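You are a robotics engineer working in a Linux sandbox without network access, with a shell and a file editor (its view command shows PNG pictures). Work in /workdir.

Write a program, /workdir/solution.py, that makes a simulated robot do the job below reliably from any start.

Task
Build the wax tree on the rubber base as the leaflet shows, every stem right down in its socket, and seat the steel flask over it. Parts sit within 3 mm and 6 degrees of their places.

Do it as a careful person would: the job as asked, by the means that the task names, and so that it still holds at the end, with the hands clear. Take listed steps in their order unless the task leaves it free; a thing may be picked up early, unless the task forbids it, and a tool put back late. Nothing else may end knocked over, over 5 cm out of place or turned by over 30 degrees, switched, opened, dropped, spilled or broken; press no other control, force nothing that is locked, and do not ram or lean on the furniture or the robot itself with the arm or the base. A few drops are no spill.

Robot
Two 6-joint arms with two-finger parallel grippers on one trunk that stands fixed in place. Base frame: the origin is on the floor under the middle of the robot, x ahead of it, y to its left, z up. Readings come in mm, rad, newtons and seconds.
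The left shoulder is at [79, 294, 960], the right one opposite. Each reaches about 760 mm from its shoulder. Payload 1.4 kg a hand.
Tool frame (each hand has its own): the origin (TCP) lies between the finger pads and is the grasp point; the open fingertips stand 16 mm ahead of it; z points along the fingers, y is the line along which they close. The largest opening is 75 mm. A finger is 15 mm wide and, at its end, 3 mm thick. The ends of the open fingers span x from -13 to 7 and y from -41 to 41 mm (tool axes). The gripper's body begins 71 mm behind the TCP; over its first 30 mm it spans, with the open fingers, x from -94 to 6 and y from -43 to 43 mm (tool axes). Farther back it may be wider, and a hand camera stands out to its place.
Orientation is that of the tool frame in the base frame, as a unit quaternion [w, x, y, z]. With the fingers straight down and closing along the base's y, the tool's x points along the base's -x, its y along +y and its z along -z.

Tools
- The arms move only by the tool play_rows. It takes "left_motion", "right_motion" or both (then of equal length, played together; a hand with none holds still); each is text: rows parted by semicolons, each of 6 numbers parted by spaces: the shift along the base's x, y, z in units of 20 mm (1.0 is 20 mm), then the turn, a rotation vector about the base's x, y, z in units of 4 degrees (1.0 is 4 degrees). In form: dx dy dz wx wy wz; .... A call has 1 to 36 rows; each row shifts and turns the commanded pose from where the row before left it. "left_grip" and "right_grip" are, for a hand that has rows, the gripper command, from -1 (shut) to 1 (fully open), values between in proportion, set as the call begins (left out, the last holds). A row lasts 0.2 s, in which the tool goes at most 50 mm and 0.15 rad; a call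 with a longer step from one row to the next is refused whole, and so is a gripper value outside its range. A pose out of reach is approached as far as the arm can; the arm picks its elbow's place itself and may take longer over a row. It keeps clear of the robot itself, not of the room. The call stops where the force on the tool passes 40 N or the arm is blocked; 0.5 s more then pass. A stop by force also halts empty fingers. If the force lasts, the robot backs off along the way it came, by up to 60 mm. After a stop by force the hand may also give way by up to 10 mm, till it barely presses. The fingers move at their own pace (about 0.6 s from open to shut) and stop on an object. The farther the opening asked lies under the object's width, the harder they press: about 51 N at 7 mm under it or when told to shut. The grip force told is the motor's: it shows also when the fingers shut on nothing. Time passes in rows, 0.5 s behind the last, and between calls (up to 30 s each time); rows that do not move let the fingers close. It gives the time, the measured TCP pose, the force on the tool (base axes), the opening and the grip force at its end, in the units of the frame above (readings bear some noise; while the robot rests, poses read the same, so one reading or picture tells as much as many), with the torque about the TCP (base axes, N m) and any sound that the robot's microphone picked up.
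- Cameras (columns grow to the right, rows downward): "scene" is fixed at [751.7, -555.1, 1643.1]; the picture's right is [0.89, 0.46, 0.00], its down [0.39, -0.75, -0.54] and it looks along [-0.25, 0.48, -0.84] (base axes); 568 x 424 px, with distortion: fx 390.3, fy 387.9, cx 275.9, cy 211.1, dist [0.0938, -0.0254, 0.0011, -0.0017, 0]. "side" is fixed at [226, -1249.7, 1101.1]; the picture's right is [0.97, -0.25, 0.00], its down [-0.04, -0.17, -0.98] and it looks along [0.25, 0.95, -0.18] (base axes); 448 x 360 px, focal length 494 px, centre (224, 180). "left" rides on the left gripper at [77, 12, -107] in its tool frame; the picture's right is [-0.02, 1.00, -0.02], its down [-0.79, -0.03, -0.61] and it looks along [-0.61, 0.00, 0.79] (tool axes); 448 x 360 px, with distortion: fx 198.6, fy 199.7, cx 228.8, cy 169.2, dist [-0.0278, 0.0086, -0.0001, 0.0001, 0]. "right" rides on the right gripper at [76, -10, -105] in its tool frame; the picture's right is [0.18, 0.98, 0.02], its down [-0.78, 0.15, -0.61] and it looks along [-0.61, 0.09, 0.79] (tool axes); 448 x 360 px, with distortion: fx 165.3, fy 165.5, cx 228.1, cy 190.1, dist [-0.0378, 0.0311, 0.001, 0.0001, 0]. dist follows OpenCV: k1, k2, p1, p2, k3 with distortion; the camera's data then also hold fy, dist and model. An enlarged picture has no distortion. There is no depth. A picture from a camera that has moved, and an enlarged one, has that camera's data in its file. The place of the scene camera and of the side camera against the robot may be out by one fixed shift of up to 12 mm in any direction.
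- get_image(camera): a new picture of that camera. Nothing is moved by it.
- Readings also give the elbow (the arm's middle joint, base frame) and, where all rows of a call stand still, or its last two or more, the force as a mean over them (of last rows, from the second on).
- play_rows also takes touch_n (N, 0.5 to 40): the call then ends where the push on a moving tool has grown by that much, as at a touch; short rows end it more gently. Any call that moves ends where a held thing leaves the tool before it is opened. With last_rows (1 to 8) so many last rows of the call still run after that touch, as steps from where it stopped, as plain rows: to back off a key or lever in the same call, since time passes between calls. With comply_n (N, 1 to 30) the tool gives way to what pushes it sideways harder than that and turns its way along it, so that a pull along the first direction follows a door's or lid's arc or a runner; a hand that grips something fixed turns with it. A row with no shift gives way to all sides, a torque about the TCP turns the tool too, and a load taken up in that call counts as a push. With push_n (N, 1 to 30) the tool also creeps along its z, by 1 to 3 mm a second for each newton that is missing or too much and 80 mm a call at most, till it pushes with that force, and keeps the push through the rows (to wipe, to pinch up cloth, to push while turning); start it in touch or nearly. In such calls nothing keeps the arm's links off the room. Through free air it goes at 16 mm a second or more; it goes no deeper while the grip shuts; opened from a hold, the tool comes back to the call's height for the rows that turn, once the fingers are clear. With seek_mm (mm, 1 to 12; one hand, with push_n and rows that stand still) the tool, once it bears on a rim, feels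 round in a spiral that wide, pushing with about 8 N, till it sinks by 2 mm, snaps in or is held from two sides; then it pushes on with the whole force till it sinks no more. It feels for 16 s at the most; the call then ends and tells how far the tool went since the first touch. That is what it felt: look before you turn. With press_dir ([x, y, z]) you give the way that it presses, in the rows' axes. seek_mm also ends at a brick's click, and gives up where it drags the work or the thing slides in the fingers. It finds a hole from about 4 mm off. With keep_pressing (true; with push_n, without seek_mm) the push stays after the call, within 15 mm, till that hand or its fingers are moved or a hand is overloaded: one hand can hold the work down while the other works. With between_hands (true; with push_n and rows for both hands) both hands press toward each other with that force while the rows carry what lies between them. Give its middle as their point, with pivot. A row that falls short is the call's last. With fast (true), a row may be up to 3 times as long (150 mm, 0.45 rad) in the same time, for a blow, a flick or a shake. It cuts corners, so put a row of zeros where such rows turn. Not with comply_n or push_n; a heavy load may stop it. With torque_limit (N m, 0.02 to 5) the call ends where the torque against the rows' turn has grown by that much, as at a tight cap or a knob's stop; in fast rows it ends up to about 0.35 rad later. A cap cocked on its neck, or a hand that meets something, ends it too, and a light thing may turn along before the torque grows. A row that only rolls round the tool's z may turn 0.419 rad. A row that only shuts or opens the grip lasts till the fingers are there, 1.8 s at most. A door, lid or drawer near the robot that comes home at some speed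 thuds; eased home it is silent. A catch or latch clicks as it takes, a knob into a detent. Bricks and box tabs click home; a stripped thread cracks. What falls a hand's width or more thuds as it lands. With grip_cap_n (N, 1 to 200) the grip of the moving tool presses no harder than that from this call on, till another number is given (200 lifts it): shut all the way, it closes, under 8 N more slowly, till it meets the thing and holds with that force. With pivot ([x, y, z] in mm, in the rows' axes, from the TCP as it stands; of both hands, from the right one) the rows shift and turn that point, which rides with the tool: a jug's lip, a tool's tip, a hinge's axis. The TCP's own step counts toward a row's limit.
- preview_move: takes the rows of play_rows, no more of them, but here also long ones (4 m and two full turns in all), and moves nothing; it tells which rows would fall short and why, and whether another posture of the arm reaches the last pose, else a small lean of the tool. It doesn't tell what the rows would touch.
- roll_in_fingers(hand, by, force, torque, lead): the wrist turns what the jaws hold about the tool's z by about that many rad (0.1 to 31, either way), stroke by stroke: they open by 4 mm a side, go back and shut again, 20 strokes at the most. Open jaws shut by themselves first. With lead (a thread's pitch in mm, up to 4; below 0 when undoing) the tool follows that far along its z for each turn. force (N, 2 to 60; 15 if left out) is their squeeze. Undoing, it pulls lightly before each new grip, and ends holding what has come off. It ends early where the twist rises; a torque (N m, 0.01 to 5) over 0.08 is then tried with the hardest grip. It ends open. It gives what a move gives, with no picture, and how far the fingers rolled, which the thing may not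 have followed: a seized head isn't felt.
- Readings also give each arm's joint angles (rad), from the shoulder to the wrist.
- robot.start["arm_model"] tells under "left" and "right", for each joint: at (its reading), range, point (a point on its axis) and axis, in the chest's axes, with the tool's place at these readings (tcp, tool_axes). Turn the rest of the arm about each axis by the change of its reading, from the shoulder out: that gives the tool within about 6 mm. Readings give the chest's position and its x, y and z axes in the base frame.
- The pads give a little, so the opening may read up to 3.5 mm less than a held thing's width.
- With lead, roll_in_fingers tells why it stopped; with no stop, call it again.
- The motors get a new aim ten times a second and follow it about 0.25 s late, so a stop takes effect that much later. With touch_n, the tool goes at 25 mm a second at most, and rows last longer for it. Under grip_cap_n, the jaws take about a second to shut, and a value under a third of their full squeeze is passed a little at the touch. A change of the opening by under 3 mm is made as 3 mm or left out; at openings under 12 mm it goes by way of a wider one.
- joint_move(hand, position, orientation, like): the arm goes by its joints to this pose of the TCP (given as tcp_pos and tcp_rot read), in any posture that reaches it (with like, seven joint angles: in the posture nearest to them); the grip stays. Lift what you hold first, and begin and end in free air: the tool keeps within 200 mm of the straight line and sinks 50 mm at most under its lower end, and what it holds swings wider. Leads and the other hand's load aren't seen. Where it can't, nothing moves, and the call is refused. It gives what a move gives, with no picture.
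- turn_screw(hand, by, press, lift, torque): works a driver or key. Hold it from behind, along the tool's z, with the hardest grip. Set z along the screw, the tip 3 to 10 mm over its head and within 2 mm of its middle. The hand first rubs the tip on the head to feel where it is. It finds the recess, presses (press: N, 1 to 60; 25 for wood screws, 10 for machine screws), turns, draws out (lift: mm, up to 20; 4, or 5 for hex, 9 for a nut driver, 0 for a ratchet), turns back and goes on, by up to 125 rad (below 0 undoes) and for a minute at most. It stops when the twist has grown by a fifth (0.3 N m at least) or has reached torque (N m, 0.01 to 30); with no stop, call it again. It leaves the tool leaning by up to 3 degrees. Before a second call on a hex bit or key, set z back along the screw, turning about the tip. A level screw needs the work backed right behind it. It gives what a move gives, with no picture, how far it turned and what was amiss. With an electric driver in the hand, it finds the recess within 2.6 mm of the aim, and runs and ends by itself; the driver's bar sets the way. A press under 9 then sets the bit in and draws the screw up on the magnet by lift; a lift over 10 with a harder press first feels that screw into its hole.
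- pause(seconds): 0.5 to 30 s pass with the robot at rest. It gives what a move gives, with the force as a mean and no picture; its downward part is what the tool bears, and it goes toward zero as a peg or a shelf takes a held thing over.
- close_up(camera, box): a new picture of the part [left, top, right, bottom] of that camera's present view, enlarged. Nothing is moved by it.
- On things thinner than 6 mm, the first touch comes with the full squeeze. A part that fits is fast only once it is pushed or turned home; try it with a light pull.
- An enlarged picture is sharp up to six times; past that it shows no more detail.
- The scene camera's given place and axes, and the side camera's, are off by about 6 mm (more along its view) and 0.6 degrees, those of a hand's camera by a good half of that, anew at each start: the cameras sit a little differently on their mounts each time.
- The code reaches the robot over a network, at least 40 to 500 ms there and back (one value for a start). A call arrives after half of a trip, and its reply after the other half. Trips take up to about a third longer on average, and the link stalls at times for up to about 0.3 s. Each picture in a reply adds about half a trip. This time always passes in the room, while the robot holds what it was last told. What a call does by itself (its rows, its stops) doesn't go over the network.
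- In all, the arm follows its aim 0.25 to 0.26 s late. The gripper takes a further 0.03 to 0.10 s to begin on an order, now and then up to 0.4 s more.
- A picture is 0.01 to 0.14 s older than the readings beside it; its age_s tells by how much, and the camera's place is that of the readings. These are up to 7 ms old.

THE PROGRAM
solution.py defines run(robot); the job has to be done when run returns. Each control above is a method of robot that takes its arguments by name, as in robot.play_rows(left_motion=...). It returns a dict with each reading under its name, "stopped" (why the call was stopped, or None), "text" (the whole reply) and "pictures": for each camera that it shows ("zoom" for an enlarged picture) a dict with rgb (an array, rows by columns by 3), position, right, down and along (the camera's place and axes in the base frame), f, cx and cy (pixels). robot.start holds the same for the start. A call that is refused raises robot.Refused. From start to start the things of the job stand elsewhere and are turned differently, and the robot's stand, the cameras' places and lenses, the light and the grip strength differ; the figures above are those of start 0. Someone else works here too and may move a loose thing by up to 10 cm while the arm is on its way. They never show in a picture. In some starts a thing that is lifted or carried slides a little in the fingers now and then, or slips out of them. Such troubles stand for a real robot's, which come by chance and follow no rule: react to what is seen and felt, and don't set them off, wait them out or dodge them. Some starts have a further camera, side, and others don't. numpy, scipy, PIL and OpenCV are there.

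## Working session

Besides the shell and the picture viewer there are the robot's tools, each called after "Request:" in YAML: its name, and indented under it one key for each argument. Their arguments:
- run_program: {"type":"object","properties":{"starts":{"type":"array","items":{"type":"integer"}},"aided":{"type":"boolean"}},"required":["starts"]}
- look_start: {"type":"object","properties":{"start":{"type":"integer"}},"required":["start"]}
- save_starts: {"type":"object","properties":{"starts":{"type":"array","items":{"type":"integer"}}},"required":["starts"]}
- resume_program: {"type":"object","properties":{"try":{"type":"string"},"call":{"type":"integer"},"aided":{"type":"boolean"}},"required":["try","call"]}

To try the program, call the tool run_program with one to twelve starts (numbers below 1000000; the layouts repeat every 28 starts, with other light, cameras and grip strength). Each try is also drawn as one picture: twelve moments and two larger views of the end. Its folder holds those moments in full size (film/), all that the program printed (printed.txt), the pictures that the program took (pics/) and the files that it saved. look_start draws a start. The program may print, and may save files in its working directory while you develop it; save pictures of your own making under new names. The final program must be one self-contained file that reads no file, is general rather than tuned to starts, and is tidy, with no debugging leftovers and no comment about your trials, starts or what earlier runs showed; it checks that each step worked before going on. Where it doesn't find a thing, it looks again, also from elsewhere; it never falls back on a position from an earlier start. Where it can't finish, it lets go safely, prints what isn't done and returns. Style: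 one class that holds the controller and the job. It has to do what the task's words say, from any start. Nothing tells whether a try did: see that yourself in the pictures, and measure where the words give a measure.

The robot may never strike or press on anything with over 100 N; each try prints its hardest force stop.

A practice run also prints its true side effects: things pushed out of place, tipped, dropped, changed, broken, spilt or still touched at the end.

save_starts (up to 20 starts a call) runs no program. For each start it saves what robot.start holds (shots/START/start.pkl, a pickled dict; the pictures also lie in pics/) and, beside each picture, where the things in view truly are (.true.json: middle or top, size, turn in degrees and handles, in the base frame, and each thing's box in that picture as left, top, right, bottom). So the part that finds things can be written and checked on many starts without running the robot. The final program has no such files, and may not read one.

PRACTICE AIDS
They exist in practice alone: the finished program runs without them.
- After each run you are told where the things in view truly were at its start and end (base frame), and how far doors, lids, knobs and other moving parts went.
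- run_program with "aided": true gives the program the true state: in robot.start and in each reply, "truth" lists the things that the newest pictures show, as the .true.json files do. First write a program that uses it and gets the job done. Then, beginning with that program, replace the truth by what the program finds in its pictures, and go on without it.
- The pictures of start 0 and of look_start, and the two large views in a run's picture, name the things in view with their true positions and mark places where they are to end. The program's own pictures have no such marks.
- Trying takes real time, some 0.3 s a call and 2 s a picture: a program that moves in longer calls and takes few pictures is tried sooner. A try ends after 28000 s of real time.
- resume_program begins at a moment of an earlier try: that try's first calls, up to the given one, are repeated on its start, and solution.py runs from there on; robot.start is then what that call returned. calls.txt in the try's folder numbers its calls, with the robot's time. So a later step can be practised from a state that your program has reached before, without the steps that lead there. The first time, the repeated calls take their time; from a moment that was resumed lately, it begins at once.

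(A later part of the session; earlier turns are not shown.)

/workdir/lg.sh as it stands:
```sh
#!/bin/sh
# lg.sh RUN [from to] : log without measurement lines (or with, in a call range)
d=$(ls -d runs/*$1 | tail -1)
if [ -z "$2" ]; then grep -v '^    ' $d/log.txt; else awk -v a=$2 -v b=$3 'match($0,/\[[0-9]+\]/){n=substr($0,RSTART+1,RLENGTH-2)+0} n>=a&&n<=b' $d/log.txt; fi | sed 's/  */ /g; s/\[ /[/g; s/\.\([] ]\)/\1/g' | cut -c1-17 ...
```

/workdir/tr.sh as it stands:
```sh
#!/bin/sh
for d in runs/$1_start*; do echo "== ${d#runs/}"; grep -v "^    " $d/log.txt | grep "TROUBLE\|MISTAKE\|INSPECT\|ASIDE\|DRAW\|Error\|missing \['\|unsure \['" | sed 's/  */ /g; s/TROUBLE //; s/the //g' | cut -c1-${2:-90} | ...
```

Request:
run_program:
  starts: [141,142,143,144,145,146,147,148,149,150,151]

```text
start 141: the program ran to its end; ended at 1997 s after 1101 calls; force stops 0; side effects: none; picture: runs/065_start141/film.png
truly, at the start (base frame, mm): rubber sprue base middle [414.0, -59.0, 748.0], turned 90.0 degrees; square wax sprue middle [543.0, -147.0, 806.0], turned 130.0 degrees; wax sprue hub middle [264.0, -209.0, 754.0], turned -169.0 degrees; signet ring pattern middle [346.0, 114.0, 741.0], turned -33.0 degrees; signet ring pattern middle [268.0, -64.0, 741.0], turned 159.0 degrees; signet ring pattern middle [330.0, 184.0, 741.0], turned -87.0 degrees; signet ring pattern middle [256.0, 124.0, 741.0], turned -91.0 degrees; wax sprue hub middle [563.0, 9.0, 754.0], turned 32.0 degrees; wide band pattern middle [508.0, 177.0, 762.0], turned -25.0 degrees; wide band pattern middle [459.0, 195.0, 762.0], turned 6.0 degrees; wide band pattern middle [444.0, 153.0, 762.0], turned 168.0 degrees; wide band pattern middle [538.0, 260.0, 762.0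], turned 94.0 degrees; wax sprue hub middle [343.0, -194.0, 754.0], turned 5.0 degrees; solitaire pattern middle [474.0, 236.0, 763.0], turned -85.0 degrees; solitaire pattern middle [523.0, 218.0, 763.0], turned 24.0 degrees; solitaire pattern middle [489.0, 277.0, 763.0], turned 118.0 degrees
truly, at the end (base frame, mm): rubber sprue base middle [377.0, 5.0, 748.0], turned 132.0 degrees; square wax sprue middle [377.0, 5.0, 804.0], turned 132.0 degrees; wax sprue hub middle [377.0, 5.0, 810.0], turned -138.0 degrees; signet ring pattern middle [362.0, 22.0, 781.0], turned 132.0 degrees; signet ring pattern middle [360.0, -10.0, 781.0], turned 42.0 degrees; signet ring pattern middle [392.0, -12.0, 781.0], turned -48.0 degrees; signet ring pattern middle [394.0, 20.0, 781.0], turned -138.0 degrees; wax sprue hub middle [377.0, 5.0, 776.0], turned 42.0 degrees; wide band pattern middle [393.0, 20.0, 814.0], turned 42.0 degrees; wide band pattern middle [363.0, 21.0, 814.0], turned -48.0 degrees; wide band pattern middle [392.0, -11.0, 814.0], turned 132.0 degrees; wide band pattern middle [361.0, -9.0, 814.0], turned 42.0 degrees; wax sprue hub middle [377.0, 5.0, 844.0], turned -137.0 degrees; solitaire pattern middle [393.0, 20.0, 848.0], turned -137.0 degrees; solitaire pattern middle [361.0, -9.0, 848.0], turned -141.0 degrees; solitaire pattern middle [392.0, -11.0, 848.0], turned -47.0 degrees
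The tree is built and the flask is seated.
seated 17 calls 1101 time 3084 wait 2652 peak 278 MB

start 142: the program ran to its end; ended at 1825 s after 1095 calls; force stops 1, the hardest at 40 N; side effects: none; picture: runs/065_start142/film.png
truly, at the start (base frame, mm): rubber sprue base middle [491.0, -58.0, 757.0], turned 44.0 degrees; square wax sprue middle [620.0, -249.0, 814.0], turned -108.0 degrees; wax sprue hub middle [649.0, 3.0, 763.0], turned -36.0 degrees; signet ring pattern middle [397.0, 306.0, 749.0], turned 160.0 degrees; signet ring pattern middle [590.0, 218.0, 749.0], turned 3.0 degrees; signet ring pattern middle [687.0, 103.0, 749.0], turned 0.0 degrees; signet ring pattern middle [476.0, 301.0, 749.0], turned 61.0 degrees; wax sprue hub middle [507.0, -260.0, 763.0], turned 47.0 degrees; wide band pattern middle [487.0, 152.0, 771.0], turned -27.0 degrees; wide band pattern middle [536.0, 104.0, 771.0], turned -125.0 degrees; wide band pattern middle [484.0, 108.0, 771.0], turned 62.0 degrees; wide band pattern middle [481.0, 64.0, 771.0], turned -96.0 degrees; wax sprue hub middle [493.0, -410.0, 763.0], turned 162.0 degrees; solitaire pattern middle [543.0, 191.0, 771.0], turned -100.0 degrees; solitaire pattern middle [539.0, 148.0, 771.0], turned -82.0 degrees; solitaire pattern middle [491.0, 196.0, 771.0], turned 102.0 degrees
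truly, at the end (base frame, mm): rubber sprue base middle [378.0, -28.0, 757.0], turned 46.0 degrees; square wax sprue middle [379.0, -28.0, 812.0], turned -44.0 degrees; wax sprue hub middle [379.0, -29.0, 819.0], turned -44.0 degrees; signet ring pattern middle [395.0, -44.0, 790.0], turned -43.0 degrees; signet ring pattern middle [362.0, -13.0, 790.0], turned 137.0 degrees; signet ring pattern middle [394.0, -13.0, 790.0], turned 47.0 degrees; signet ring pattern middle [363.0, -45.0, 790.0], turned 47.0 degrees; wax sprue hub middle [379.0, -28.0, 785.0], turned 47.0 degrees; wide band pattern middle [364.0, -44.0, 822.0], turned -134.0 degrees; wide band pattern middle [394.0, -13.0, 822.0], turned -134.0 degrees; wide band pattern middle [363.0, -14.0, 823.0], turned 136.0 degrees; wide band pattern middle [394.0, -43.0, 823.0], turned 136.0 degrees; wax sprue hub middle [379.0, -29.0, 853.0], turned -134.0 degrees; solitaire pattern middle [363.0, -13.0, 857.0], turned -44.0 degrees; solitaire pattern middle [394.0, -12.0, 857.0], turned 46.0 degrees; solitaire pattern middle [364.0, -45.0, 857.0], turned 46.0 degrees
The tree is built and the flask is seated.
seated 17 calls 1095 time 2751 wait 2404 peak 290 MB

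start 143: the program ran to its end; ended at 2059 s after 1235 calls; force stops 0; side effects: none; picture: runs/065_start143/film.png
truly, at the start (base frame, mm): rubber sprue base middle [406.0, 30.0, 752.0], turned 48.0 degrees; square wax sprue middle [607.0, 24.0, 810.0], turned -162.0 degrees; wax sprue hub middle [449.0, -194.0, 758.0], turned 88.0 degrees; signet ring pattern middle [590.0, 439.0, 745.0], turned 106.0 degrees; signet ring pattern middle [552.0, 125.0, 745.0], turned 33.0 degrees; signet ring pattern middle [601.0, 159.0, 745.0], turned -17.0 degrees; signet ring pattern middle [529.0, 48.0, 745.0], turned 85.0 degrees; wax sprue hub middle [474.0, -98.0, 758.0], turned 91.0 degrees; wide band pattern middle [357.0, 384.0, 766.0], turned -77.0 degrees; wide band pattern middle [380.0, 347.0, 766.0], turned -68.0 degrees; wide band pattern middle [471.0, 299.0, 766.0], turned -23.0 degrees; wide band pattern middle [426.0, 272.0, 766.0], turned -130.0 degrees; wax sprue hub middle [365.0, -75.0, 758.0], turned 19.0 degrees; solitaire pattern middle [402.0, 412.0, 766.0], turned -141.0 degrees; solitaire pattern middle [425.0, 374.0, 766.0], turned -5.0 degrees; solitaire pattern middle [448.0, 337.0, 766.0], turned -22.0 degrees
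truly, at the end (base frame, mm): rubber sprue base middle [407.0, 31.0, 752.0], turned 49.0 degrees; square wax sprue middle [407.0, 31.0, 808.0], turned -130.0 degrees; wax sprue hub middle [407.0, 31.0, 848.0], turned 50.0 degrees; signet ring pattern middle [392.0, 14.0, 785.0], turned 49.0 degrees; signet ring pattern middle [390.0, 46.0, 785.0], turned 139.0 degrees; signet ring pattern middle [422.0, 48.0, 785.0], turned 49.0 degrees; signet ring pattern middle [424.0, 16.0, 785.0], turned 139.0 degrees; wax sprue hub middle [407.0, 31.0, 780.0], turned 139.0 degrees; wide band pattern middle [393.0, 15.0, 818.0], turned 49.0 degrees; wide band pattern middle [391.0, 45.0, 818.0], turned -41.0 degrees; wide band pattern middle [422.0, 47.0, 818.0], turned 49.0 degrees; wide band pattern middle [424.0, 17.0, 818.0], turned 139.0 degrees; wax sprue hub middle [407.0, 31.0, 814.0], turned -41.0 degrees; solitaire pattern middle [421.0, 48.0, 852.0], turned -135.0 degrees; solitaire pattern middle [393.0, 14.0, 852.0], turned 50.0 degrees; solitaire pattern middle [424.0, 17.0, 852.0], turned -40.0 degrees
The tree is built and the flask is seated.
seated 17 calls 1235 time 3106 wait 2687 peak 309 MB

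start 144: the program ran to its end; ended at 1946 s after 1068 calls; force stops 0; side effects: none; picture: runs/065_start144/film.png
truly, at the start (base frame, mm): rubber sprue base middle [554.0, -222.0, 760.0], turned -176.0 degrees; square wax sprue middle [595.0, -310.0, 817.0], turned -159.0 degrees; wax sprue hub middle [372.0, -189.0, 766.0], turned 62.0 degrees; signet ring pattern middle [350.0, -25.0, 753.0], turned 141.0 degrees; signet ring pattern middle [450.0, -247.0, 753.0], turned -14.0 degrees; signet ring pattern middle [665.0, 71.0, 753.0], turned -136.0 degrees; signet ring pattern middle [460.0, -183.0, 753.0], turned -94.0 degrees; wax sprue hub middle [508.0, -353.0, 766.0], turned 150.0 degrees; wide band pattern middle [558.0, -53.0, 774.0], turned -11.0 degrees; wide band pattern middle [531.0, 45.0, 774.0], turned -170.0 degrees; wide band pattern middle [570.0, -11.0, 774.0], turned -107.0 degrees; wide band pattern middle [593.0, 74.0, 774.0], turned 33.0 degrees; wax sprue hub middle [645.0, -65.0, 766.0], turned 179.0 degrees; solitaire pattern middle [508.0, -39.0, 774.0], turned 158.0 degrees; solitaire pattern middle [520.0, 3.0, 774.0], turned 136.0 degrees; solitaire pattern middle [582.0, 32.0, 774.0], turned -101.0 degrees
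truly, at the end (base frame, mm): rubber sprue base middle [363.0, 78.0, 760.0], turned -135.0 degrees; square wax sprue middle [363.0, 78.0, 815.0], turned -135.0 degrees; wax sprue hub middle [363.0, 78.0, 822.0], turned 135.0 degrees; signet ring pattern middle [379.0, 62.0, 793.0], turned -45.0 degrees; signet ring pattern middle [379.0, 94.0, 793.0], turned -135.0 degrees; signet ring pattern middle [347.0, 94.0, 793.0], turned 135.0 degrees; signet ring pattern middle [347.0, 62.0, 793.0], turned 45.0 degrees; wax sprue hub middle [363.0, 78.0, 788.0], turned -135.0 degrees; wide band pattern middle [348.0, 62.0, 826.0], turned 45.0 degrees; wide band pattern middle [379.0, 93.0, 826.0], turned -135.0 degrees; wide band pattern middle [379.0, 62.0, 826.0], turned 135.0 degrees; wide band pattern middle [348.0, 93.0, 826.0], turned 135.0 degrees; wax sprue hub middle [364.0, 78.0, 856.0], turned -135.0 degrees; solitaire pattern middle [379.0, 62.0, 860.0], turned 135.0 degrees; solitaire pattern middle [348.0, 62.0, 860.0], turned 45.0 degrees; solitaire pattern middle [348.0, 94.0, 860.0], turned -45.0 degrees
The tree is built and the flask is seated.
seated 17 calls 1068 time 2966 wait 2505 peak 292 MB

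start 145: the program ran to its end; ended at 2317 s after 1235 calls; force stops 0; side effects: none; picture: runs/065_start145/film.png
truly, at the start (base frame, mm): rubber sprue base middle [522.0, -224.0, 753.0], turned -161.0 degrees; square wax sprue middle [709.0, -117.0, 810.0], turned 57.0 degrees; wax sprue hub middle [677.0, 25.0, 759.0], turned 132.0 degrees; signet ring pattern middle [514.0, -142.0, 745.0], turned 109.0 degrees; signet ring pattern middle [651.0, 234.0, 745.0], turned 94.0 degrees; signet ring pattern middle [599.0, 201.0, 745.0], turned 153.0 degrees; signet ring pattern middle [433.0, 240.0, 745.0], turned 169.0 degrees; wax sprue hub middle [473.0, -368.0, 759.0], turned -2.0 degrees; wide band pattern middle [461.0, 128.0, 766.0], turned -99.0 degrees; wide band pattern middle [471.0, 86.0, 766.0], turned -98.0 degrees; wide band pattern middle [522.0, 98.0, 766.0], turned 133.0 degrees; wide band pattern middle [533.0, 56.0, 766.0], turned 20.0 degrees; wax sprue hub middle [595.0, -62.0, 759.0], turned 105.0 degrees; solitaire pattern middle [482.0, 43.0, 767.0], turned 94.0 degrees; solitaire pattern middle [511.0, 141.0, 767.0], turned -36.0 degrees; solitaire pattern middle [493.0, 0.0, 767.0], turned -104.0 degrees
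truly, at the end (base frame, mm): rubber sprue base middle [434.0, -114.0, 753.0], turned -122.0 degrees; square wax sprue middle [435.0, -114.0, 808.0], turned 58.0 degrees; wax sprue hub middle [435.0, -114.0, 814.0], turned 148.0 degrees; signet ring pattern middle [447.0, -95.0, 785.0], turned 58.0 degrees; signet ring pattern middle [454.0, -126.0, 785.0], turned -32.0 degrees; signet ring pattern middle [415.0, -102.0, 785.0], turned -32.0 degrees; signet ring pattern middle [422.0, -133.0, 785.0], turned 58.0 degrees; wax sprue hub middle [435.0, -114.0, 781.0], turned -32.0 degrees; wide band pattern middle [447.0, -96.0, 818.0], turned 58.0 degrees; wide band pattern middle [453.0, -125.0, 818.0], turned 148.0 degrees; wide band pattern middle [416.0, -102.0, 818.0], turned 148.0 degrees; wide band pattern middle [423.0, -132.0, 818.0], turned 58.0 degrees; wax sprue hub middle [435.0, -114.0, 848.0], turned 148.0 degrees; solitaire pattern middle [454.0, -126.0, 852.0], turned -32.0 degrees; solitaire pattern middle [447.0, -95.0, 852.0], turned 58.0 degrees; solitaire pattern middle [423.0, -133.0, 852.0], turned -122.0 degrees
The tree is built and the flask is seated.
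seated 17 calls 1235 time 3677 wait 3246 peak 303 MB

start 146: the program ran to its end; ended at 1842 s after 1133 calls; force stops 0; side effects: none; picture: runs/065_start146/film.png
truly, at the start (base frame, mm): rubber sprue base middle [499.0, 33.0, 753.0], turned -162.0 degrees; square wax sprue middle [460.0, -134.0, 811.0], turned -56.0 degrees; wax sprue hub middle [333.0, 69.0, 759.0], turned -119.0 degrees; signet ring pattern middle [616.0, 139.0, 746.0], turned 74.0 degrees; signet ring pattern middle [647.0, 217.0, 746.0], turned -80.0 degrees; signet ring pattern middle [661.0, 304.0, 746.0], turned 101.0 degrees; signet ring pattern middle [536.0, -65.0, 746.0], turned -92.0 degrees; wax sprue hub middle [443.0, -336.0, 759.0], turned 93.0 degrees; wide band pattern middle [483.0, 268.0, 767.0], turned -89.0 degrees; wide band pattern middle [432.0, 261.0, 767.0], turned -60.0 degrees; wide band pattern middle [489.0, 224.0, 767.0], turned 58.0 degrees; wide band pattern middle [443.0, 173.0, 767.0], turned 91.0 degrees; wax sprue hub middle [388.0, -35.0, 759.0], turned -127.0 degrees; solitaire pattern middle [477.0, 311.0, 768.0], turned 37.0 degrees; solitaire pattern middle [426.0, 304.0, 768.0], turned 81.0 degrees; solitaire pattern middle [438.0, 217.0, 768.0], turned -170.0 degrees
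truly, at the end (base frame, mm): rubber sprue base middle [429.0, 50.0, 753.0], turned -122.0 degrees; square wax sprue middle [429.0, 50.0, 809.0], turned -32.0 degrees; wax sprue hub middle [429.0, 50.0, 781.0], turned -122.0 degrees; signet ring pattern middle [410.0, 63.0, 786.0], turned 148.0 degrees; signet ring pattern middle [448.0, 38.0, 786.0], turned -32.0 degrees; signet ring pattern middle [417.0, 31.0, 786.0], turned 58.0 degrees; signet ring pattern middle [441.0, 70.0, 786.0], turned 58.0 degrees; wax sprue hub middle [429.0, 50.0, 849.0], turned 148.0 degrees; wide band pattern middle [411.0, 62.0, 819.0], turned -32.0 degrees; wide band pattern middle [447.0, 39.0, 819.0], turned -32.0 degrees; wide band pattern middle [440.0, 69.0, 819.0], turned 58.0 degrees; wide band pattern middle [417.0, 32.0, 819.0], turned 58.0 degrees; wax sprue hub middle [429.0, 51.0, 815.0], turned -122.0 degrees; solitaire pattern middle [441.0, 69.0, 853.0], turned 58.0 degrees; solitaire pattern middle [410.0, 62.0, 853.0], turned -32.0 degrees; solitaire pattern middle [417.0, 32.0, 853.0], turned 58.0 degrees
The tree is built and the flask is seated.
seated 17 calls 1133 time 2758 wait 2390 peak 270 MB

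start 147: the program ran to its end; ended at 1908 s after 1144 calls; force stops 0; side effects: none; picture: runs/065_start147/film.png
truly, at the start (base frame, mm): rubber sprue base middle [545.0, -57.0, 755.0], turned -71.0 degrees; square wax sprue middle [378.0, -163.0, 812.0], turned -179.0 degrees; wax sprue hub middle [265.0, 119.0, 761.0], turned -142.0 degrees; signet ring pattern middle [392.0, 182.0, 747.0], turned 153.0 degrees; signet ring pattern middle [407.0, 43.0, 747.0], turned -132.0 degrees; signet ring pattern middle [571.0, 166.0, 747.0], turned 2.0 degrees; signet ring pattern middle [235.0, -51.0, 747.0], turned 150.0 degrees; wax sprue hub middle [348.0, -67.0, 761.0], turned -19.0 degrees; wide band pattern middle [496.0, 299.0, 768.0], turned 55.0 degrees; wide band pattern middle [536.0, 163.0, 768.0], turned 180.0 degrees; wide band pattern middle [544.0, 251.0, 768.0], turned -93.0 degrees; wide band pattern middle [485.0, 168.0, 768.0], turned 101.0 degrees; wax sprue hub middle [386.0, -225.0, 761.0], turned 92.0 degrees; solitaire pattern middle [548.0, 295.0, 769.0], turned 36.0 degrees; solitaire pattern middle [488.0, 212.0, 769.0], turned 69.0 degrees; solitaire pattern middle [540.0, 207.0, 769.0], turned 38.0 degrees
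truly, at the end (base frame, mm): rubber sprue base middle [376.0, 35.0, 755.0], turned -30.0 degrees; square wax sprue middle [375.0, 35.0, 810.0], turned 150.0 degrees; wax sprue hub middle [375.0, 35.0, 850.0], turned -120.0 degrees; signet ring pattern middle [364.0, 15.0, 787.0], turned 60.0 degrees; signet ring pattern middle [356.0, 46.0, 787.0], turned 150.0 degrees; signet ring pattern middle [387.0, 54.0, 787.0], turned 60.0 degrees; signet ring pattern middle [395.0, 23.0, 787.0], turned -30.0 degrees; wax sprue hub middle [376.0, 35.0, 817.0], turned -30.0 degrees; wide band pattern middle [386.0, 54.0, 820.0], turned 60.0 degrees; wide band pattern middle [394.0, 24.0, 820.0], turned 150.0 degrees; wide band pattern middle [357.0, 46.0, 820.0], turned 150.0 degrees; wide band pattern middle [365.0, 16.0, 820.0], turned 60.0 degrees; wax sprue hub middle [376.0, 35.0, 783.0], turned 60.0 degrees; solitaire pattern middle [394.0, 24.0, 855.0], turned -30.0 degrees; solitaire pattern middle [356.0, 46.0, 855.0], turned 150.0 degrees; solitaire pattern middle [364.0, 15.0, 855.0], turned -120.0 degrees
The tree is built and the flask is seated.
seated 17 calls 1144 time 2913 wait 2452 peak 304 MB

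start 148: the program ran to its end; ended at 2115 s after 1162 calls; force stops 0; side effects: none; picture: runs/065_start148/film.png
truly, at the start (base frame, mm): rubber sprue base middle [401.0, -113.0, 754.0], turned -24.0 degrees; square wax sprue middle [441.0, -312.0, 811.0], turned 134.0 degrees; wax sprue hub middle [496.0, -392.0, 760.0], turned -97.0 degrees; signet ring pattern middle [348.0, 31.0, 746.0], turned 113.0 degrees; signet ring pattern middle [471.0, 276.0, 746.0], turned -98.0 degrees; signet ring pattern middle [314.0, 192.0, 746.0], turned 40.0 degrees; signet ring pattern middle [613.0, 217.0, 746.0], turned -82.0 degrees; wax sprue hub middle [286.0, -228.0, 760.0], turned -90.0 degrees; wide band pattern middle [514.0, 164.0, 767.0], turned -140.0 degrees; wide band pattern middle [552.0, 28.0, 767.0], turned 26.0 degrees; wide band pattern middle [505.0, 77.0, 767.0], turned 130.0 degrees; wide band pattern middle [561.0, 115.0, 767.0], turned 10.0 degrees; wax sprue hub middle [545.0, -89.0, 760.0], turned 45.0 degrees; solitaire pattern middle [566.0, 159.0, 768.0], turned -66.0 degrees; solitaire pattern middle [501.0, 33.0, 768.0], turned 74.0 degrees; solitaire pattern middle [557.0, 71.0, 768.0], turned 96.0 degrees
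truly, at the end (base frame, mm): rubber sprue base middle [338.0, 42.0, 754.0], turned -50.0 degrees; square wax sprue middle [338.0, 43.0, 809.0], turned -140.0 degrees; wax sprue hub middle [338.0, 42.0, 849.0], turned 40.0 degrees; signet ring pattern middle [353.0, 25.0, 786.0], turned -50.0 degrees; signet ring pattern middle [321.0, 28.0, 786.0], turned 40.0 degrees; signet ring pattern middle [356.0, 57.0, 786.0], turned 40.0 degrees; signet ring pattern middle [324.0, 60.0, 786.0], turned 130.0 degrees; wax sprue hub middle [338.0, 43.0, 816.0], turned -50.0 degrees; wide band pattern middle [352.0, 26.0, 819.0], turned 130.0 degrees; wide band pattern middle [355.0, 57.0, 819.0], turned 40.0 degrees; wide band pattern middle [324.0, 59.0, 819.0], turned 130.0 degrees; wide band pattern middle [322.0, 29.0, 819.0], turned -140.0 degrees; wax sprue hub middle [338.0, 43.0, 782.0], turned 40.0 degrees; solitaire pattern middle [355.0, 57.0, 854.0], turned 40.0 degrees; solitaire pattern middle [353.0, 25.0, 854.0], turned -50.0 degrees; solitaire pattern middle [321.0, 29.0, 854.0], turned 40.0 degrees
The tree is built and the flask is seated.
seated 17 calls 1162 time 3231 wait 2756 peak 270 MB

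start 149: the program ran to its end; ended at 2126 s after 1077 calls; force stops 0; side effects: none; picture: runs/065_start149/film.png
truly, at the start (base frame, mm): rubber sprue base middle [409.0, 69.0, 753.0], turned -163.0 degrees; square wax sprue middle [593.0, -131.0, 810.0], turned 135.0 degrees; wax sprue hub middle [310.0, 172.0, 759.0], turned 128.0 degrees; signet ring pattern middle [613.0, 28.0, 745.0], turned -115.0 degrees; signet ring pattern middle [324.0, -104.0, 745.0], turned 20.0 degrees; signet ring pattern middle [403.0, 380.0, 745.0], turned 60.0 degrees; signet ring pattern middle [609.0, 102.0, 745.0], turned -91.0 degrees; wax sprue hub middle [528.0, -37.0, 759.0], turned 103.0 degrees; wide band pattern middle [479.0, 218.0, 766.0], turned -10.0 degrees; wide band pattern middle [485.0, 262.0, 766.0], turned -130.0 degrees; wide band pattern middle [428.0, 225.0, 766.0], turned -84.0 degrees; wide band pattern middle [422.0, 181.0, 766.0], turned -11.0 degrees; wax sprue hub middle [359.0, -176.0, 759.0], turned 102.0 degrees; solitaire pattern middle [433.0, 268.0, 767.0], turned 109.0 degrees; solitaire pattern middle [490.0, 306.0, 767.0], turned 53.0 degrees; solitaire pattern middle [438.0, 312.0, 767.0], turned -34.0 degrees
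truly, at the end (base frame, mm): rubber sprue base middle [341.0, 9.0, 753.0], turned -135.0 degrees; square wax sprue middle [341.0, 9.0, 808.0], turned -136.0 degrees; wax sprue hub middle [341.0, 8.0, 815.0], turned 45.0 degrees; signet ring pattern middle [325.0, -8.0, 786.0], turned 45.0 degrees; signet ring pattern middle [357.0, 24.0, 786.0], turned -135.0 degrees; signet ring pattern middle [325.0, 25.0, 786.0], turned 135.0 degrees; signet ring pattern middle [357.0, -8.0, 786.0], turned -45.0 degrees; wax sprue hub middle [341.0, 8.0, 781.0], turned 135.0 degrees; wide band pattern middle [357.0, 24.0, 818.0], turned 45.0 degrees; wide band pattern middle [356.0, -7.0, 818.0], turned 135.0 degrees; wide band pattern middle [326.0, 24.0, 818.0], turned -45.0 degrees; wide band pattern middle [326.0, -7.0, 818.0], turned -135.0 degrees; wax sprue hub middle [341.0, 9.0, 849.0], turned 135.0 degrees; solitaire pattern middle [326.0, 24.0, 853.0], turned 135.0 degrees; solitaire pattern middle [357.0, -7.0, 853.0], turned -45.0 degrees; solitaire pattern middle [326.0, -7.0, 853.0], turned -135.0 degrees
The tree is built and the flask is seated.
seated 17 calls 1077 time 2984 wait 2627 peak 292 MB

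start 150: the program ran to its end; ended at 2488 s after 1274 calls; force stops 0; side effects: none; picture: runs/065_start150/film.png
truly, at the start (base frame, mm): rubber sprue base middle [414.0, 42.0, 758.0], turned 84.0 degrees; square wax sprue middle [563.0, -114.0, 815.0], turned -132.0 degrees; wax sprue hub middle [689.0, 25.0, 764.0], turned -104.0 degrees; signet ring pattern middle [634.0, -32.0, 750.0], turned -143.0 degrees; signet ring pattern middle [410.0, 212.0, 750.0], turned -81.0 degrees; signet ring pattern middle [386.0, -84.0, 750.0], turned -171.0 degrees; signet ring pattern middle [562.0, 11.0, 750.0], turned -163.0 degrees; wax sprue hub middle [386.0, -321.0, 764.0], turned -96.0 degrees; wide band pattern middle [544.0, 298.0, 772.0], turned -47.0 degrees; wide band pattern middle [534.0, 255.0, 772.0], turned -140.0 degrees; wide band pattern middle [584.0, 243.0, 772.0], turned 57.0 degrees; wide band pattern middle [513.0, 170.0, 772.0], turned 83.0 degrees; wax sprue hub middle [356.0, -196.0, 764.0], turned -130.0 degrees; solitaire pattern middle [523.0, 213.0, 772.0], turned -101.0 degrees; solitaire pattern middle [595.0, 286.0, 772.0], turned 141.0 degrees; solitaire pattern middle [574.0, 200.0, 772.0], turned 9.0 degrees
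truly, at the end (base frame, mm): rubber sprue base middle [375.0, 4.0, 758.0], turned 47.0 degrees; square wax sprue middle [375.0, 4.0, 813.0], turned -43.0 degrees; wax sprue hub middle [375.0, 4.0, 854.0], turned -133.0 degrees; signet ring pattern middle [391.0, 21.0, 791.0], turned -133.0 degrees; signet ring pattern middle [392.0, -12.0, 791.0], turned -43.0 degrees; signet ring pattern middle [360.0, -13.0, 791.0], turned 47.0 degrees; signet ring pattern middle [359.0, 20.0, 791.0], turned 137.0 degrees; wax sprue hub middle [375.0, 4.0, 820.0], turned -43.0 degrees; wide band pattern middle [359.0, 19.0, 823.0], turned -43.0 degrees; wide band pattern middle [360.0, -12.0, 823.0], turned 47.0 degrees; wide band pattern middle [391.0, -11.0, 823.0], turned -43.0 degrees; wide band pattern middle [390.0, 20.0, 823.0], turned -133.0 degrees; wax sprue hub middle [375.0, 4.0, 786.0], turned -133.0 degrees; solitaire pattern middle [359.0, 19.0, 858.0], turned -43.0 degrees; solitaire pattern middle [390.0, 20.0, 858.0], turned -133.0 degrees; solitaire pattern middle [360.0, -12.0, 858.0], turned -133.0 degrees
The tree is built and the flask is seated.
seated 17 calls 1274 time 3500 wait 3051 peak 279 MB

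start 151: the program ran to its end; ended at 1880 s after 1095 calls; force stops 0; side effects: none; picture: runs/065_start151/film.png
truly, at the start (base frame, mm): rubber sprue base middle [417.0, -4.0, 744.0], turned -138.0 degrees; square wax sprue middle [423.0, -222.0, 801.0], turned -15.0 degrees; wax sprue hub middle [517.0, -162.0, 750.0], turned -82.0 degrees; signet ring pattern middle [543.0, -64.0, 736.0], turned 128.0 degrees; signet ring pattern middle [387.0, 318.0, 736.0], turned 125.0 degrees; signet ring pattern middle [247.0, 201.0, 736.0], turned 110.0 degrees; signet ring pattern middle [610.0, -139.0, 736.0], turned 33.0 degrees; wax sprue hub middle [449.0, -162.0, 750.0], turned 105.0 degrees; wide band pattern middle [425.0, 255.0, 757.0], turned 171.0 degrees; wide band pattern middle [454.0, 172.0, 757.0], turned -86.0 degrees; wide band pattern middle [404.0, 155.0, 757.0], turned -57.0 degrees; wide band pattern middle [418.0, 113.0, 757.0], turned 178.0 degrees; wax sprue hub middle [293.0, -260.0, 750.0], turned 30.0 degrees; solitaire pattern middle [376.0, 238.0, 758.0], turned 142.0 degrees; solitaire pattern middle [439.0, 213.0, 758.0], turned -132.0 degrees; solitaire pattern middle [390.0, 197.0, 758.0], turned 5.0 degrees
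truly, at the end (base frame, mm): rubber sprue base middle [339.0, -37.0, 744.0], turned -135.0 degrees; square wax sprue middle [339.0, -37.0, 799.0], turned 45.0 degrees; wax sprue hub middle [339.0, -36.0, 839.0], turned -45.0 degrees; signet ring pattern middle [323.0, -21.0, 776.0], turned 135.0 degrees; signet ring pattern middle [355.0, -53.0, 776.0], turned -45.0 degrees; signet ring pattern middle [323.0, -53.0, 776.0], turned 45.0 degrees; signet ring pattern middle [355.0, -21.0, 776.0], turned 45.0 degrees; wax sprue hub middle [339.0, -37.0, 772.0], turned 135.0 degrees; wide band pattern middle [324.0, -52.0, 809.0], turned 45.0 degrees; wide band pattern middle [324.0, -21.0, 809.0], turned -45.0 degrees; wide band pattern middle [355.0, -22.0, 809.0], turned 45.0 degrees; wide band pattern middle [354.0, -52.0, 809.0], turned 135.0 degrees; wax sprue hub middle [339.0, -37.0, 805.0], turned 45.0 degrees; solitaire pattern middle [355.0, -21.0, 843.0], turned -135.0 degrees; solitaire pattern middle [323.0, -21.0, 843.0], turned 135.0 degrees; solitaire pattern middle [355.0, -52.0, 843.0], turned -45.0 degrees
The tree is built and the flask is seated.
seated 17 calls 1095 time 2724 wait 2385 peak 275 MB
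```

```bash
cd /workdir && ./tr.sh 065 110 && grep -h 'covered' runs/065_*/log.txt | python3 -c "
import sys,re,numpy as np
R=[]
for l in sys.stdin:
    v=[float(x) for x in re.findall(r'-?\d+\.\d*',l)]; R.append(v)
R=np.array(R); print(len(R),'seen hist',np.bincount(R[:,0].astype(int)),'missed',np.bincount(R[:,1].astype(int)))
print('aside',np.sort(np.hypot(R[:,2],R[:,3]))[-6:].round(1),'height',np.sort(R[:,4])[-6:],'twist',np.sort(abs(R[:,7]))[-6:])
"; grep -n '!!' runs/065_*/log.txt | cut -c1-260 | head -20
```

```text
== 065_start141
INSPECT solitaire;[941] no hand could take solitaire;
== 065_start142
[181] hub is not where it was;INSPECT signet ring;[434] no hand could take signet ring;DRAW signet ring [685. 91. 748.] left 0.0 [-0.8 -0.4 0.5 14.7 -7. 11. ] pitch 41 [-65. 37. 0.];[472] left arm was stopped: stopped in row 1 (left hand): force on tool passed its limit at 40 N (readings are;[486] left arm does not reach that far;
== 065_start143
missing [] unsure ['signet ring'];[238] left arm was stopped: stopped in row 30 (left hand): held thing left tool; commanded pose is now measure;[352] right arm does not reach that far;[368] right arm does not reach that far;[571] signet ring is not where it was;[1022] solitaire lies otherwise than it seemed;INSPECT solitaire;[1029] no hand could take solitaire;DRAW solitaire [442. 345. 765.] left 0.0 [-0.4 0.4 -0.8 4.4 12.3 21.2] pitch 56 [ 8. 11. -0.];[1156] right arm was stopped: stopped in row 7 (right hand): held thing left tool; commanded pose is now measu;
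== 065_start144

== 065_start145
missing [] unsure ['flask'];[1091] base is not where it was;
== 065_start146
[769] hub is not where it was;
== 065_start147
missing [] unsure ['signet ring'];INSPECT signet ring;[520] no hand could take signet ring;[1010] solitaire is not where it was;
== 065_start148

== 065_start149
[807] hub is not where it was;
== 065_start150
[113] base is not where it was;[480] left arm was stopped: stopped in row 18 (left hand): held thing left tool; commanded pose is now measure;
== 065_start151
[253] right hand did not get hold of signet ring;[285] right arm was stopped: stopped in row 36 (right hand): held thing left tool; commanded pose is now measu;
152 seen hist [  0 135  17] missed [152]
aside [0.9 1.  1.  1.1 1.2 1.5] height [0.5 0.5 0.5 0.6 0.6 0.8] twist [2.  2.1 2.2 2.5 3.3 3.5]
runs/065_start142/log.txt:638:[471] !! ["left joints allow a turn about the tool's z of: [1.047, -0.175]", 'stops so far: 1, the hardest at 40 N', 'stopped in row 1 (left hand): the force on the tool passed its limit at 40 N (the readings are from after the st
runs/065_start143/log.txt:325:[237] !! ["left joints allow a turn about the tool's z of: [3.316, -0.873]", 'stopped in row 30 (left hand): the held thing left the tool; the commanded pose is now the measured one']
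runs/065_start143/log.txt:1738:[1155] !! ["right joints allow a turn about the tool's z of: [2.094, -2.094]", 'stopped in row 7 (right hand): the held thing left the tool; the commanded pose is now the measured one']
runs/065_start150/log.txt:631:[479] !! ["left joints allow a turn about the tool's z of: [3.316, -0.873]", 'stopped in row 18 (left hand): the held thing left the tool; the commanded pose is now the measured one']
runs/065_start151/log.txt:362:[284] !! ["right joints allow a turn about the tool's z of: [2.094, -2.094]", 'stopped in row 36 (right hand): the held thing left the tool; the commanded pose is now the measured one']
```

View /workdir/runs/065_start142/film.png

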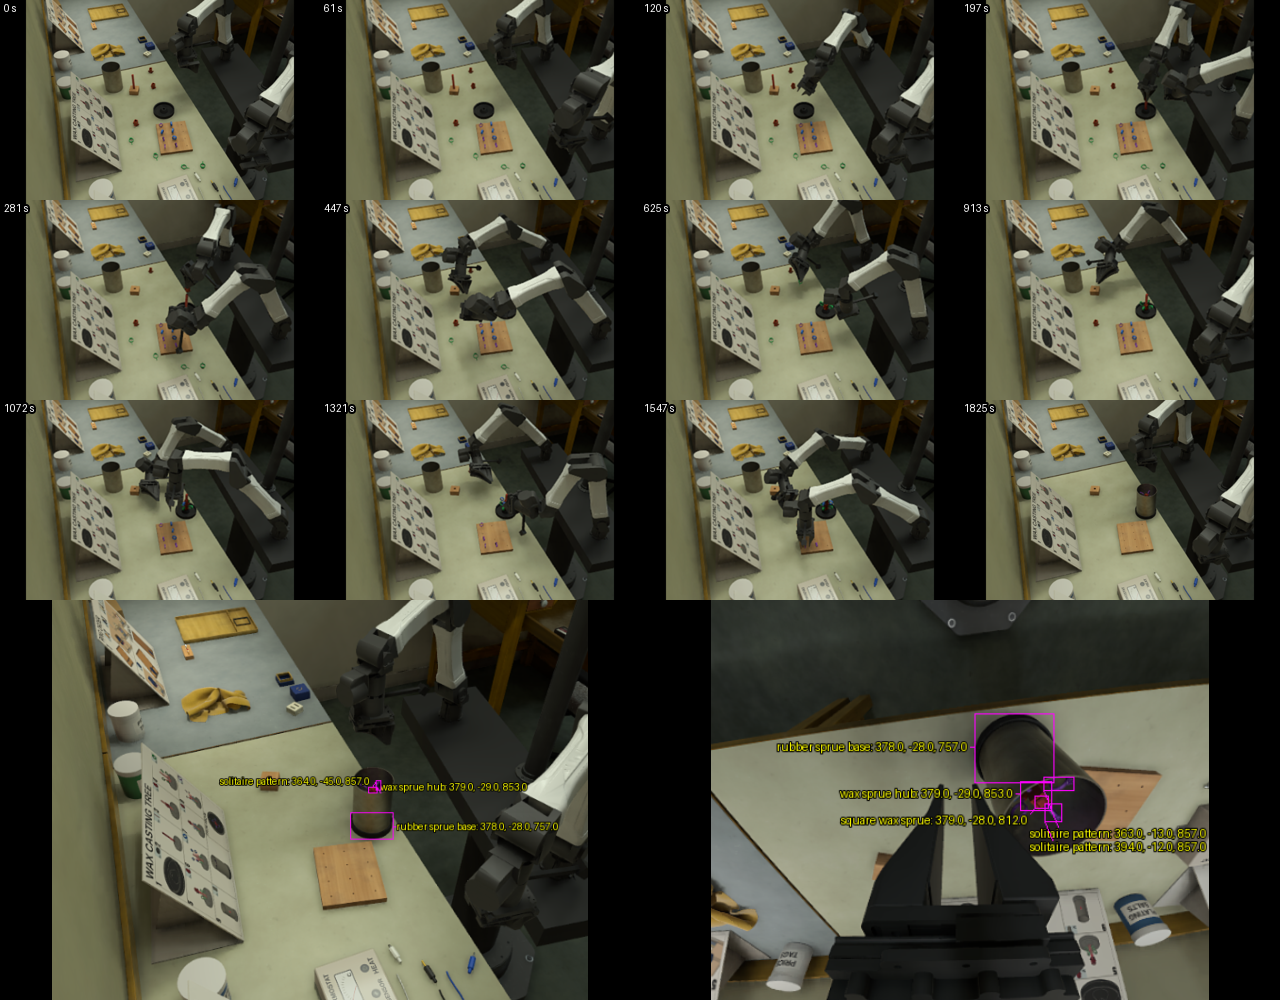

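```bash
cd /workdir && ./lg.sh 065_start142 434 500 | grep -v 'identify' | cut -c1-150 | head -90; cat dev/tape.py | head -20
```

```text
TROUBLE [434] no hand could take the signet ring
 ck [434]
costs [1000] [1000]
DRAW signet ring [685 91 748] left 0.0 [-0.8 -0.4 0.5 14.7 -7 11 ] pitch 41 [-65 37 0]
 turn 3.6 0 3.6 1.5
 [441] left signet q0.85 n205 s24/24 m1 [0.4 -1.9 2.6 -0.3 -0.6 -0.2]
 [442] right signet q0.94 n187 s20/20 m1 [0 -4 0.1 -0.3 0.2 -0.4]
 [442] right finger q0.80 n104 s0/0 m6 [-1 0.1 0.2 -1.8 3.4 -1.7]
 dock [442] 0 [1.6 -4.8 -33.5] [0 1 0] F [1 0 0]
 [444] left signet q0.91 n280 s33/33 m1 [1.4 0 1.5 -0.1 -0.6 -0.1]
 [445] right signet q0.94 n188 s20/20 m1 [1.8 -1.3 -1.1 -0.1 0.3 0.1]
 [445] right finger q0.78 n98 s0/0 m5 [-0.8 -0.1 -0.7 -1.3 3.3 0.2]
 dock [445] 9 [3.1 -1.5 -0.4] [0 0 -1] F [-0 0 1]
 pressed [-0.5 1.6 -0.7] [-1 1 2]
 pressed [-1.1 2.2 -2.3] [3 -0 -1]
SEARCH signet ring
 [450] left solita q0.75 n277 s0/0 m2 [-2.3 1.2 0 -0.4 -0.2 0.3]
 [451] left wide b q0.81 n112 s0/0 m3 [3 1.5 1.4 0.2 0.4 0.3]
 [452] left hub q0.91 n378 s0/0 m4 [0.3 1 -1.3 0.4 0.3 0.1]
 [453] left hub q0.75 n164 s0/0 m1** [-1.9 1.3 -0.6 0.1 -0 -0.1]
 bearings left 4 4
 [456] left finger q0.87 n212 s22/22 m1 [-0.6 -0.7 -0.8 0.1 0.3 -0.1]
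 ck [456]
costs [45] [45]
PICK signet ring [632 119 748] left 4.4 [-0.7 -0.5 0.6 5 9.2 14.5] pitch 45
 turn 3.64 0 3.64 1.24
 [463] left signet q0.90 n275 s33/33 m2 [0.9 -1.2 -0 -0.2 -0.8 -0.6]
 [464] right signet q0.90 n228 s15/15 m3 [1.6 0.2 -0.4 -0.2 0.8 1.1]
 [464] right finger q0.98 n165 s0/0 m1 [-2.1 -0.2 -0.5 0.9 0.9 0.1]
 dock [464] 0 [3 -2.6 -33.2] [-1 0 -0] F [-4 -0 0]
 [466] left signet q0.87 n259 s40/40 m2 [0.9 0.1 3.1 0 0.1 -0.1]
 [467] right signet q0.84 n196 s0/0 m1 [-0.1 -0.8 -1.2 -0.1 0 0.2]
 [467] right finger q0.95 n196 s0/0 m1 [-0.1 0.2 -1.4 0.7 1.1 -0.1]
 dock [467] 9.0 [1.3 -0.6 0.1] [0 -0 0] F [0 -0 1]
 [469] left signet q0.83 n227 s38/38 m1 [0.7 -0.2 2.1 -0.1 -0.1 -0.2]
 [470] right signet q0.81 n193 s0/0 m1 [-0.2 -0.5 -1.1 -0.2 0.1 0.2]
 [470] right finger q0.95 n219 s0/0 m1 [-1.1 0 -1 0.7 0.7 -0.2]
 dock [470] 0 [-0.4 -0.2 -1.4] [-0 -0 0] F [3 0 1]
[471] !! ["left joints allow a turn about the tool's z of: [1.047, -0.175]", 'stops so far: 1, the hardest at 40 N', 'stopped in row 1 (left hand): th
TROUBLE [472] the left arm was stopped: stopped in row 1 (left hand): the force on the tool passed its limit at 40 N (the readings are from after the 
 ck [472]
costs [46] [46]
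PICK signet ring [633 118 748] left 4.4 [-0.7 -0.5 0.6 5 9.2 14.5] pitch 45
 turn 3.85 0 3.85 1.5
 [479] left signet q0.94 n283 s35/35 m46 [10.6 0.9 -5.6 0.6 -1.2 0.3]
 [480] right signet q0.96 n265 s20/20 m12 [10.8 1.4 -4.6 0.3 -0.2 1.1]
 [480] right finger q0.99 n145 s0/0 m3 [4.6 1 -4.4 0.2 0.8 -1.7]
 dock [480] 0 [1.8 -12.8 -30.9] [-0 -0 -2] F [5 -1 -1]
 [482] left signet q0.88 n253 s41/41 m12* [6.1 1.8 -6.1 1.3 -0.3 6.9]
 [483] right signet q0.83 n173 s0/0 m15 [-5.7 -5.1 -1 -0.3 0.3 -0.9]
 [483] right finger q0.97 n202 s0/0 m1 [0.7 0.7 0.1 0.3 1.2 -0 ]
 dock [483] 9.0 [5.2 -4.1 5.6] [4 3 -4] F [1 -1 0]
 [485] left signet q0.88 n286 s38/38 m7* [1.3 -2.6 0.2 -0.9 0.4 -6.2]
 [486] right signet q0.94 n241 s4/6 m3 [-0.5 -5.2 -3.2 -0.1 0 -0 ]
 [486] right finger q0.98 n176 s0/0 m1 [0.9 0.4 -1.8 0.5 0.6 -0.7]
 dock [486] 9.0 [-2.2 2.5 -6.1] [-5 -2 4] F [-1 0 2]
TROUBLE [486] the left arm does not reach that far
 ck [486]
costs [56] [56]
PICK signet ring [634 119 748] left 4.4 [0.5 -0.7 -0.5 5 -9.2 14.5] pitch 56
 turn 3.62 0 3.62 1.22
 [499] left signet q0.85 n262 s30/30 m1 [0.4 -1.9 -2.2 0.8 -0.2 0.2]
 [500] right signet q0.87 n125 s7/7 m2 [5.6 -6.1 0.2 -0.7 -0.8 -0.9]
 [500] right finger q0.88 n194 s0/0 m1 [1.3 -0.9 -0.5 0.6 -0.5 0.2]
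 dock [500] 0 [9.2 2.1 -40.6] [-0 2 0] F [0 -0 2]
import sys,pickle,glob,numpy as np
d=sorted(glob.glob(f'/workdir/runs/*{sys.argv[1]}'))[-1]; st,T=pickle.load(open(d+'/tape.pkl','rb')); off=int(sys.argv[4]) if len(sys.argv)>4 else 0
for n in range(int(sys.argv[2]),int(sys.argv[3])+1):
    name,k,r=T[n-1-off]
    if name=='close_up': continue
    a='left' if 'left_motion' in k or k.get('hand')=='left' else 'right'
    print(n,name,a,{x:(y.count(';')+1 if 'motion' in x else y) for x,y in k.items() if x not in('position','orientation','like')},r if isinstance(r,str) else [r['clock']]+[r[a+'_'+x] for x in('tcp_pos','ft_force','gripper_width','gripper_force')])
```

```bash
cd /workdir && python3 dev/tape.py 065_start142 462 476 | cut -c1-220
```

```text
465 play_rows left {'left_motion': 15} [719.6, [621.4, 127.4, 769.9], [0.0, -0.2, 0.7], 15.0, 0.0]
468 play_rows left {'left_motion': 6} [721.6, [622.1, 127.1, 763.3], [3.1, 0.0, 1.2], 15.0, 0.1]
471 play_rows left {'left_motion': 5, 'left_grip': -1.0, 'grip_cap_n': 20} [723.0, [623.7, 128.4, 762.4], [4.0, -0.4, 0.4], 4.9, 0.7]
472 joint_move left {'hand': 'left'} [723.8, [623.9, 128.9, 762.1], [-0.3, -0.1, 0.4], 4.9, 0.4]
473 play_rows left {'left_motion': 11} [726.5, [624.1, 129.2, 795.8], [-1.0, -0.3, -0.4], 5.1, 0.6]
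474 play_rows left {'left_motion': 2, 'left_grip': -0.6013333333333333} [727.8, [625.3, 129.0, 799.2], [2.7, -0.5, -0.8], 15.1, 0.1]
475 play_rows right {'right_motion': 8} [730.1, [589.8, 80.5, 1002.0], [-0.5, -0.5, -1.2], 22.8, 0.0]
476 play_rows left {'left_motion': 4} [731.5, [615.2, 152.2, 784.4], [4.9, -0.9, -1.1], 15.1, 0.1]
```

```bash
cd /workdir && cat final.py && python3 final.py && wc -l solution.py && awk 'length>150{print FILENAME": "FNR": "length}' solution.py | head -40 && grep -nE 'log\(|DEV|\.note|self\.reply|checkpoint|open\(' solution.py | head; sed -n 1,60p solution.py
```

```text
import glob,re,ast,collections,sys
text=''.join(open(f).read() for f in sorted(glob.glob('/workdir/src/[a-y]_*.py')))
text=''.join(l for l in text.splitlines(True) if not l.rstrip().endswith('# DEV'))
text=re.sub(r',\n\s+\)\n',')\n',text)
text=re.sub(r'\n+(# -{20,})',r'\n\n\n\1',text); text=re.sub(r'\n+(    # -{20,})',r'\n\n\1',text)
text=text.rstrip()+'\n'
out=sys.argv[1] if len(sys.argv)>1 else '/workdir/solution.py'
open(out,'w').write(text)
tree=ast.parse(text); words=collections.Counter(re.findall(r'[A-Za-z_]\w*',re.sub(r'""".*?"""|#[^\n]*','',text,flags=re.S)))
import builtins,symtable
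top=symtable.symtable(text,'s','exec'); defined={s.get_name() for s in top.get_symbols() if s.is_assigned() or s.is_imported() or s.is_namespace()}
def walk(t):
    for s in t.get_symbols():
        if s.is_global() and s.get_name() not in defined and not hasattr(builtins,s.get_name()): print('UNDEFINED',s.get_name(),t.get_name())
    for c in t.get_children(): walk(c)
walk(top)
print('unused globals',[n for n in defined if words[n]<2])
loads={n.attr for n in ast.walk(tree) if isinstance(n,ast.Attribute) and isinstance(n.ctx,ast.Load)}
stores={n.attr for n in ast.walk(tree) if isinstance(n,ast.Attribute) and isinstance(n.ctx,ast.Store)}|{k.arg for n in ast.walk(tree) if isinstance(n,ast.Call) and getattr(n.func,'id','')=='Record' for k in n.keywords if k.arg}
methods={f.name for c in tree.body if isinstance(c,ast.ClassDef) for f in c.body if isinstance(f,ast.FunctionDef)}
print('unused attrs',stores-loads,'unused methods',methods-loads)
print('self attrs undefined',{n.attr for n in ast.walk(tree) if isinstance(n,ast.Attribute) and getattr(n.value,'id','')=='self'}-stores-methods)
for f in ast.walk(tree):
    if isinstance(f,ast.FunctionDef):
        L={n.id for n in ast.walk(f) if isinstance(n,ast.Name) and isinstance(n.ctx,ast.Load)}|{n.target.id for n in ast.walk(f) if isinstance(n,ast.AugAssign) and isinstance(n.target,ast.Name) and 0}
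        S={n.id for n in ast.walk(f) if isinstance(n,ast.Name) and isinstance(n.ctx,ast.Store)}|{a.arg for a in f.args.args}
        if S-L-{'_','self'}: print('unused in',f.name,S-L-{'_','self'})
n=[len(l) for l in text.split('\n')]; print(len(n),'lines; over 120/130/140/160:',*[sum(k>m for k in n) for m in (120,130,140,160)])
unused globals ['run']
unused attrs set() unused methods {'__init__'}
self attrs undefined set()
2430 lines; over 120/130/140/160: 183 113 58 5
2429 solution.py
solution.py: 217: 156
solution.py: 242: 151
solution.py: 244: 152
solution.py: 270: 154
solution.py: 528: 158
solution.py: 799: 156
solution.py: 947: 153
solution.py: 1199: 151
solution.py: 1202: 158
solution.py: 1253: 153
solution.py: 1287: 151
solution.py: 1324: 152
solution.py: 1501: 155
solution.py: 1510: 162
solution.py: 1587: 163
solution.py: 1629: 161
solution.py: 1633: 160
solution.py: 1687: 152
solution.py: 1703: 181
solution.py: 1970: 151
solution.py: 1978: 152
solution.py: 1990: 151
solution.py: 2016: 159
solution.py: 2031: 158
solution.py: 2070: 161
solution.py: 2081: 154
solution.py: 2105: 151
solution.py: 2198: 151
solution.py: 2334: 157
solution.py: 2421: 152
365:        r, g, b = np.moveaxis(np.log(view.image + 12), 2, 0)
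556:    shade = np.dstack([np.log(smooth + 15), cv2.GaussianBlur(np.log(smooth + 80) @ np.float32([-hue_weight, hue_weight, 0]), (0, 0), 2.5)])
569:        image = np.log(view.image.mean(2) + 20) * -4 if plain else np.clip(4 * tint(view, colour), -0.6, 0.6)
import contextlib
import copy
import functools
import itertools
import types

import cv2
import numpy as np
from scipy.linalg import block_diag
from scipy.optimize import linear_sum_assignment
from scipy.spatial import ConvexHull, KDTree
from scipy.spatial.transform import Rotation

DEG = np.pi / 180
X, Y, Z = np.eye(3)
Record = type("Record", (types.SimpleNamespace,), {"__eq__": object.__eq__, "__hash__": object.__hash__})


# ---------------------------------------------------------------- rigid motions

def unit(v):
    return v / np.maximum(np.linalg.norm(v, axis=-1, keepdims=True), 1e-12)


def skew(v):
    return np.array([[0, -v[2], v[1]], [v[2], 0, -v[0]], [-v[1], v[0], 0]])


def pose(R=np.eye(3), p=(0, 0, 0)):
    T = np.eye(4)
    T[:3, :3], T[:3, 3] = R, p
    return T


def shift(p):
    return pose(p=p)


def turn(w):
    """The pose that turns by a rotation vector."""
    return pose(cv2.Rodrigues(np.array(w, float))[0])


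def rotvec(T):
    return Rotation.from_matrix(T[..., :3, :3]).as_rotvec()


def inverse(T):
    return np.linalg.inv(T)


def apply(T, points):
    """Points moved by one pose, or by each of several poses."""
    return np.asarray(points) @ np.swapaxes(T[..., :3, :3], -1, -2) + (T[:3, 3] if T.ndim == 2 else T[:, None, :3, 3])


def nudge(T, twist):
    """T moved by a small shift and turn that are given in its own axes."""
    return T @ shift(twist[:3]) @ turn(twist[3:])
```

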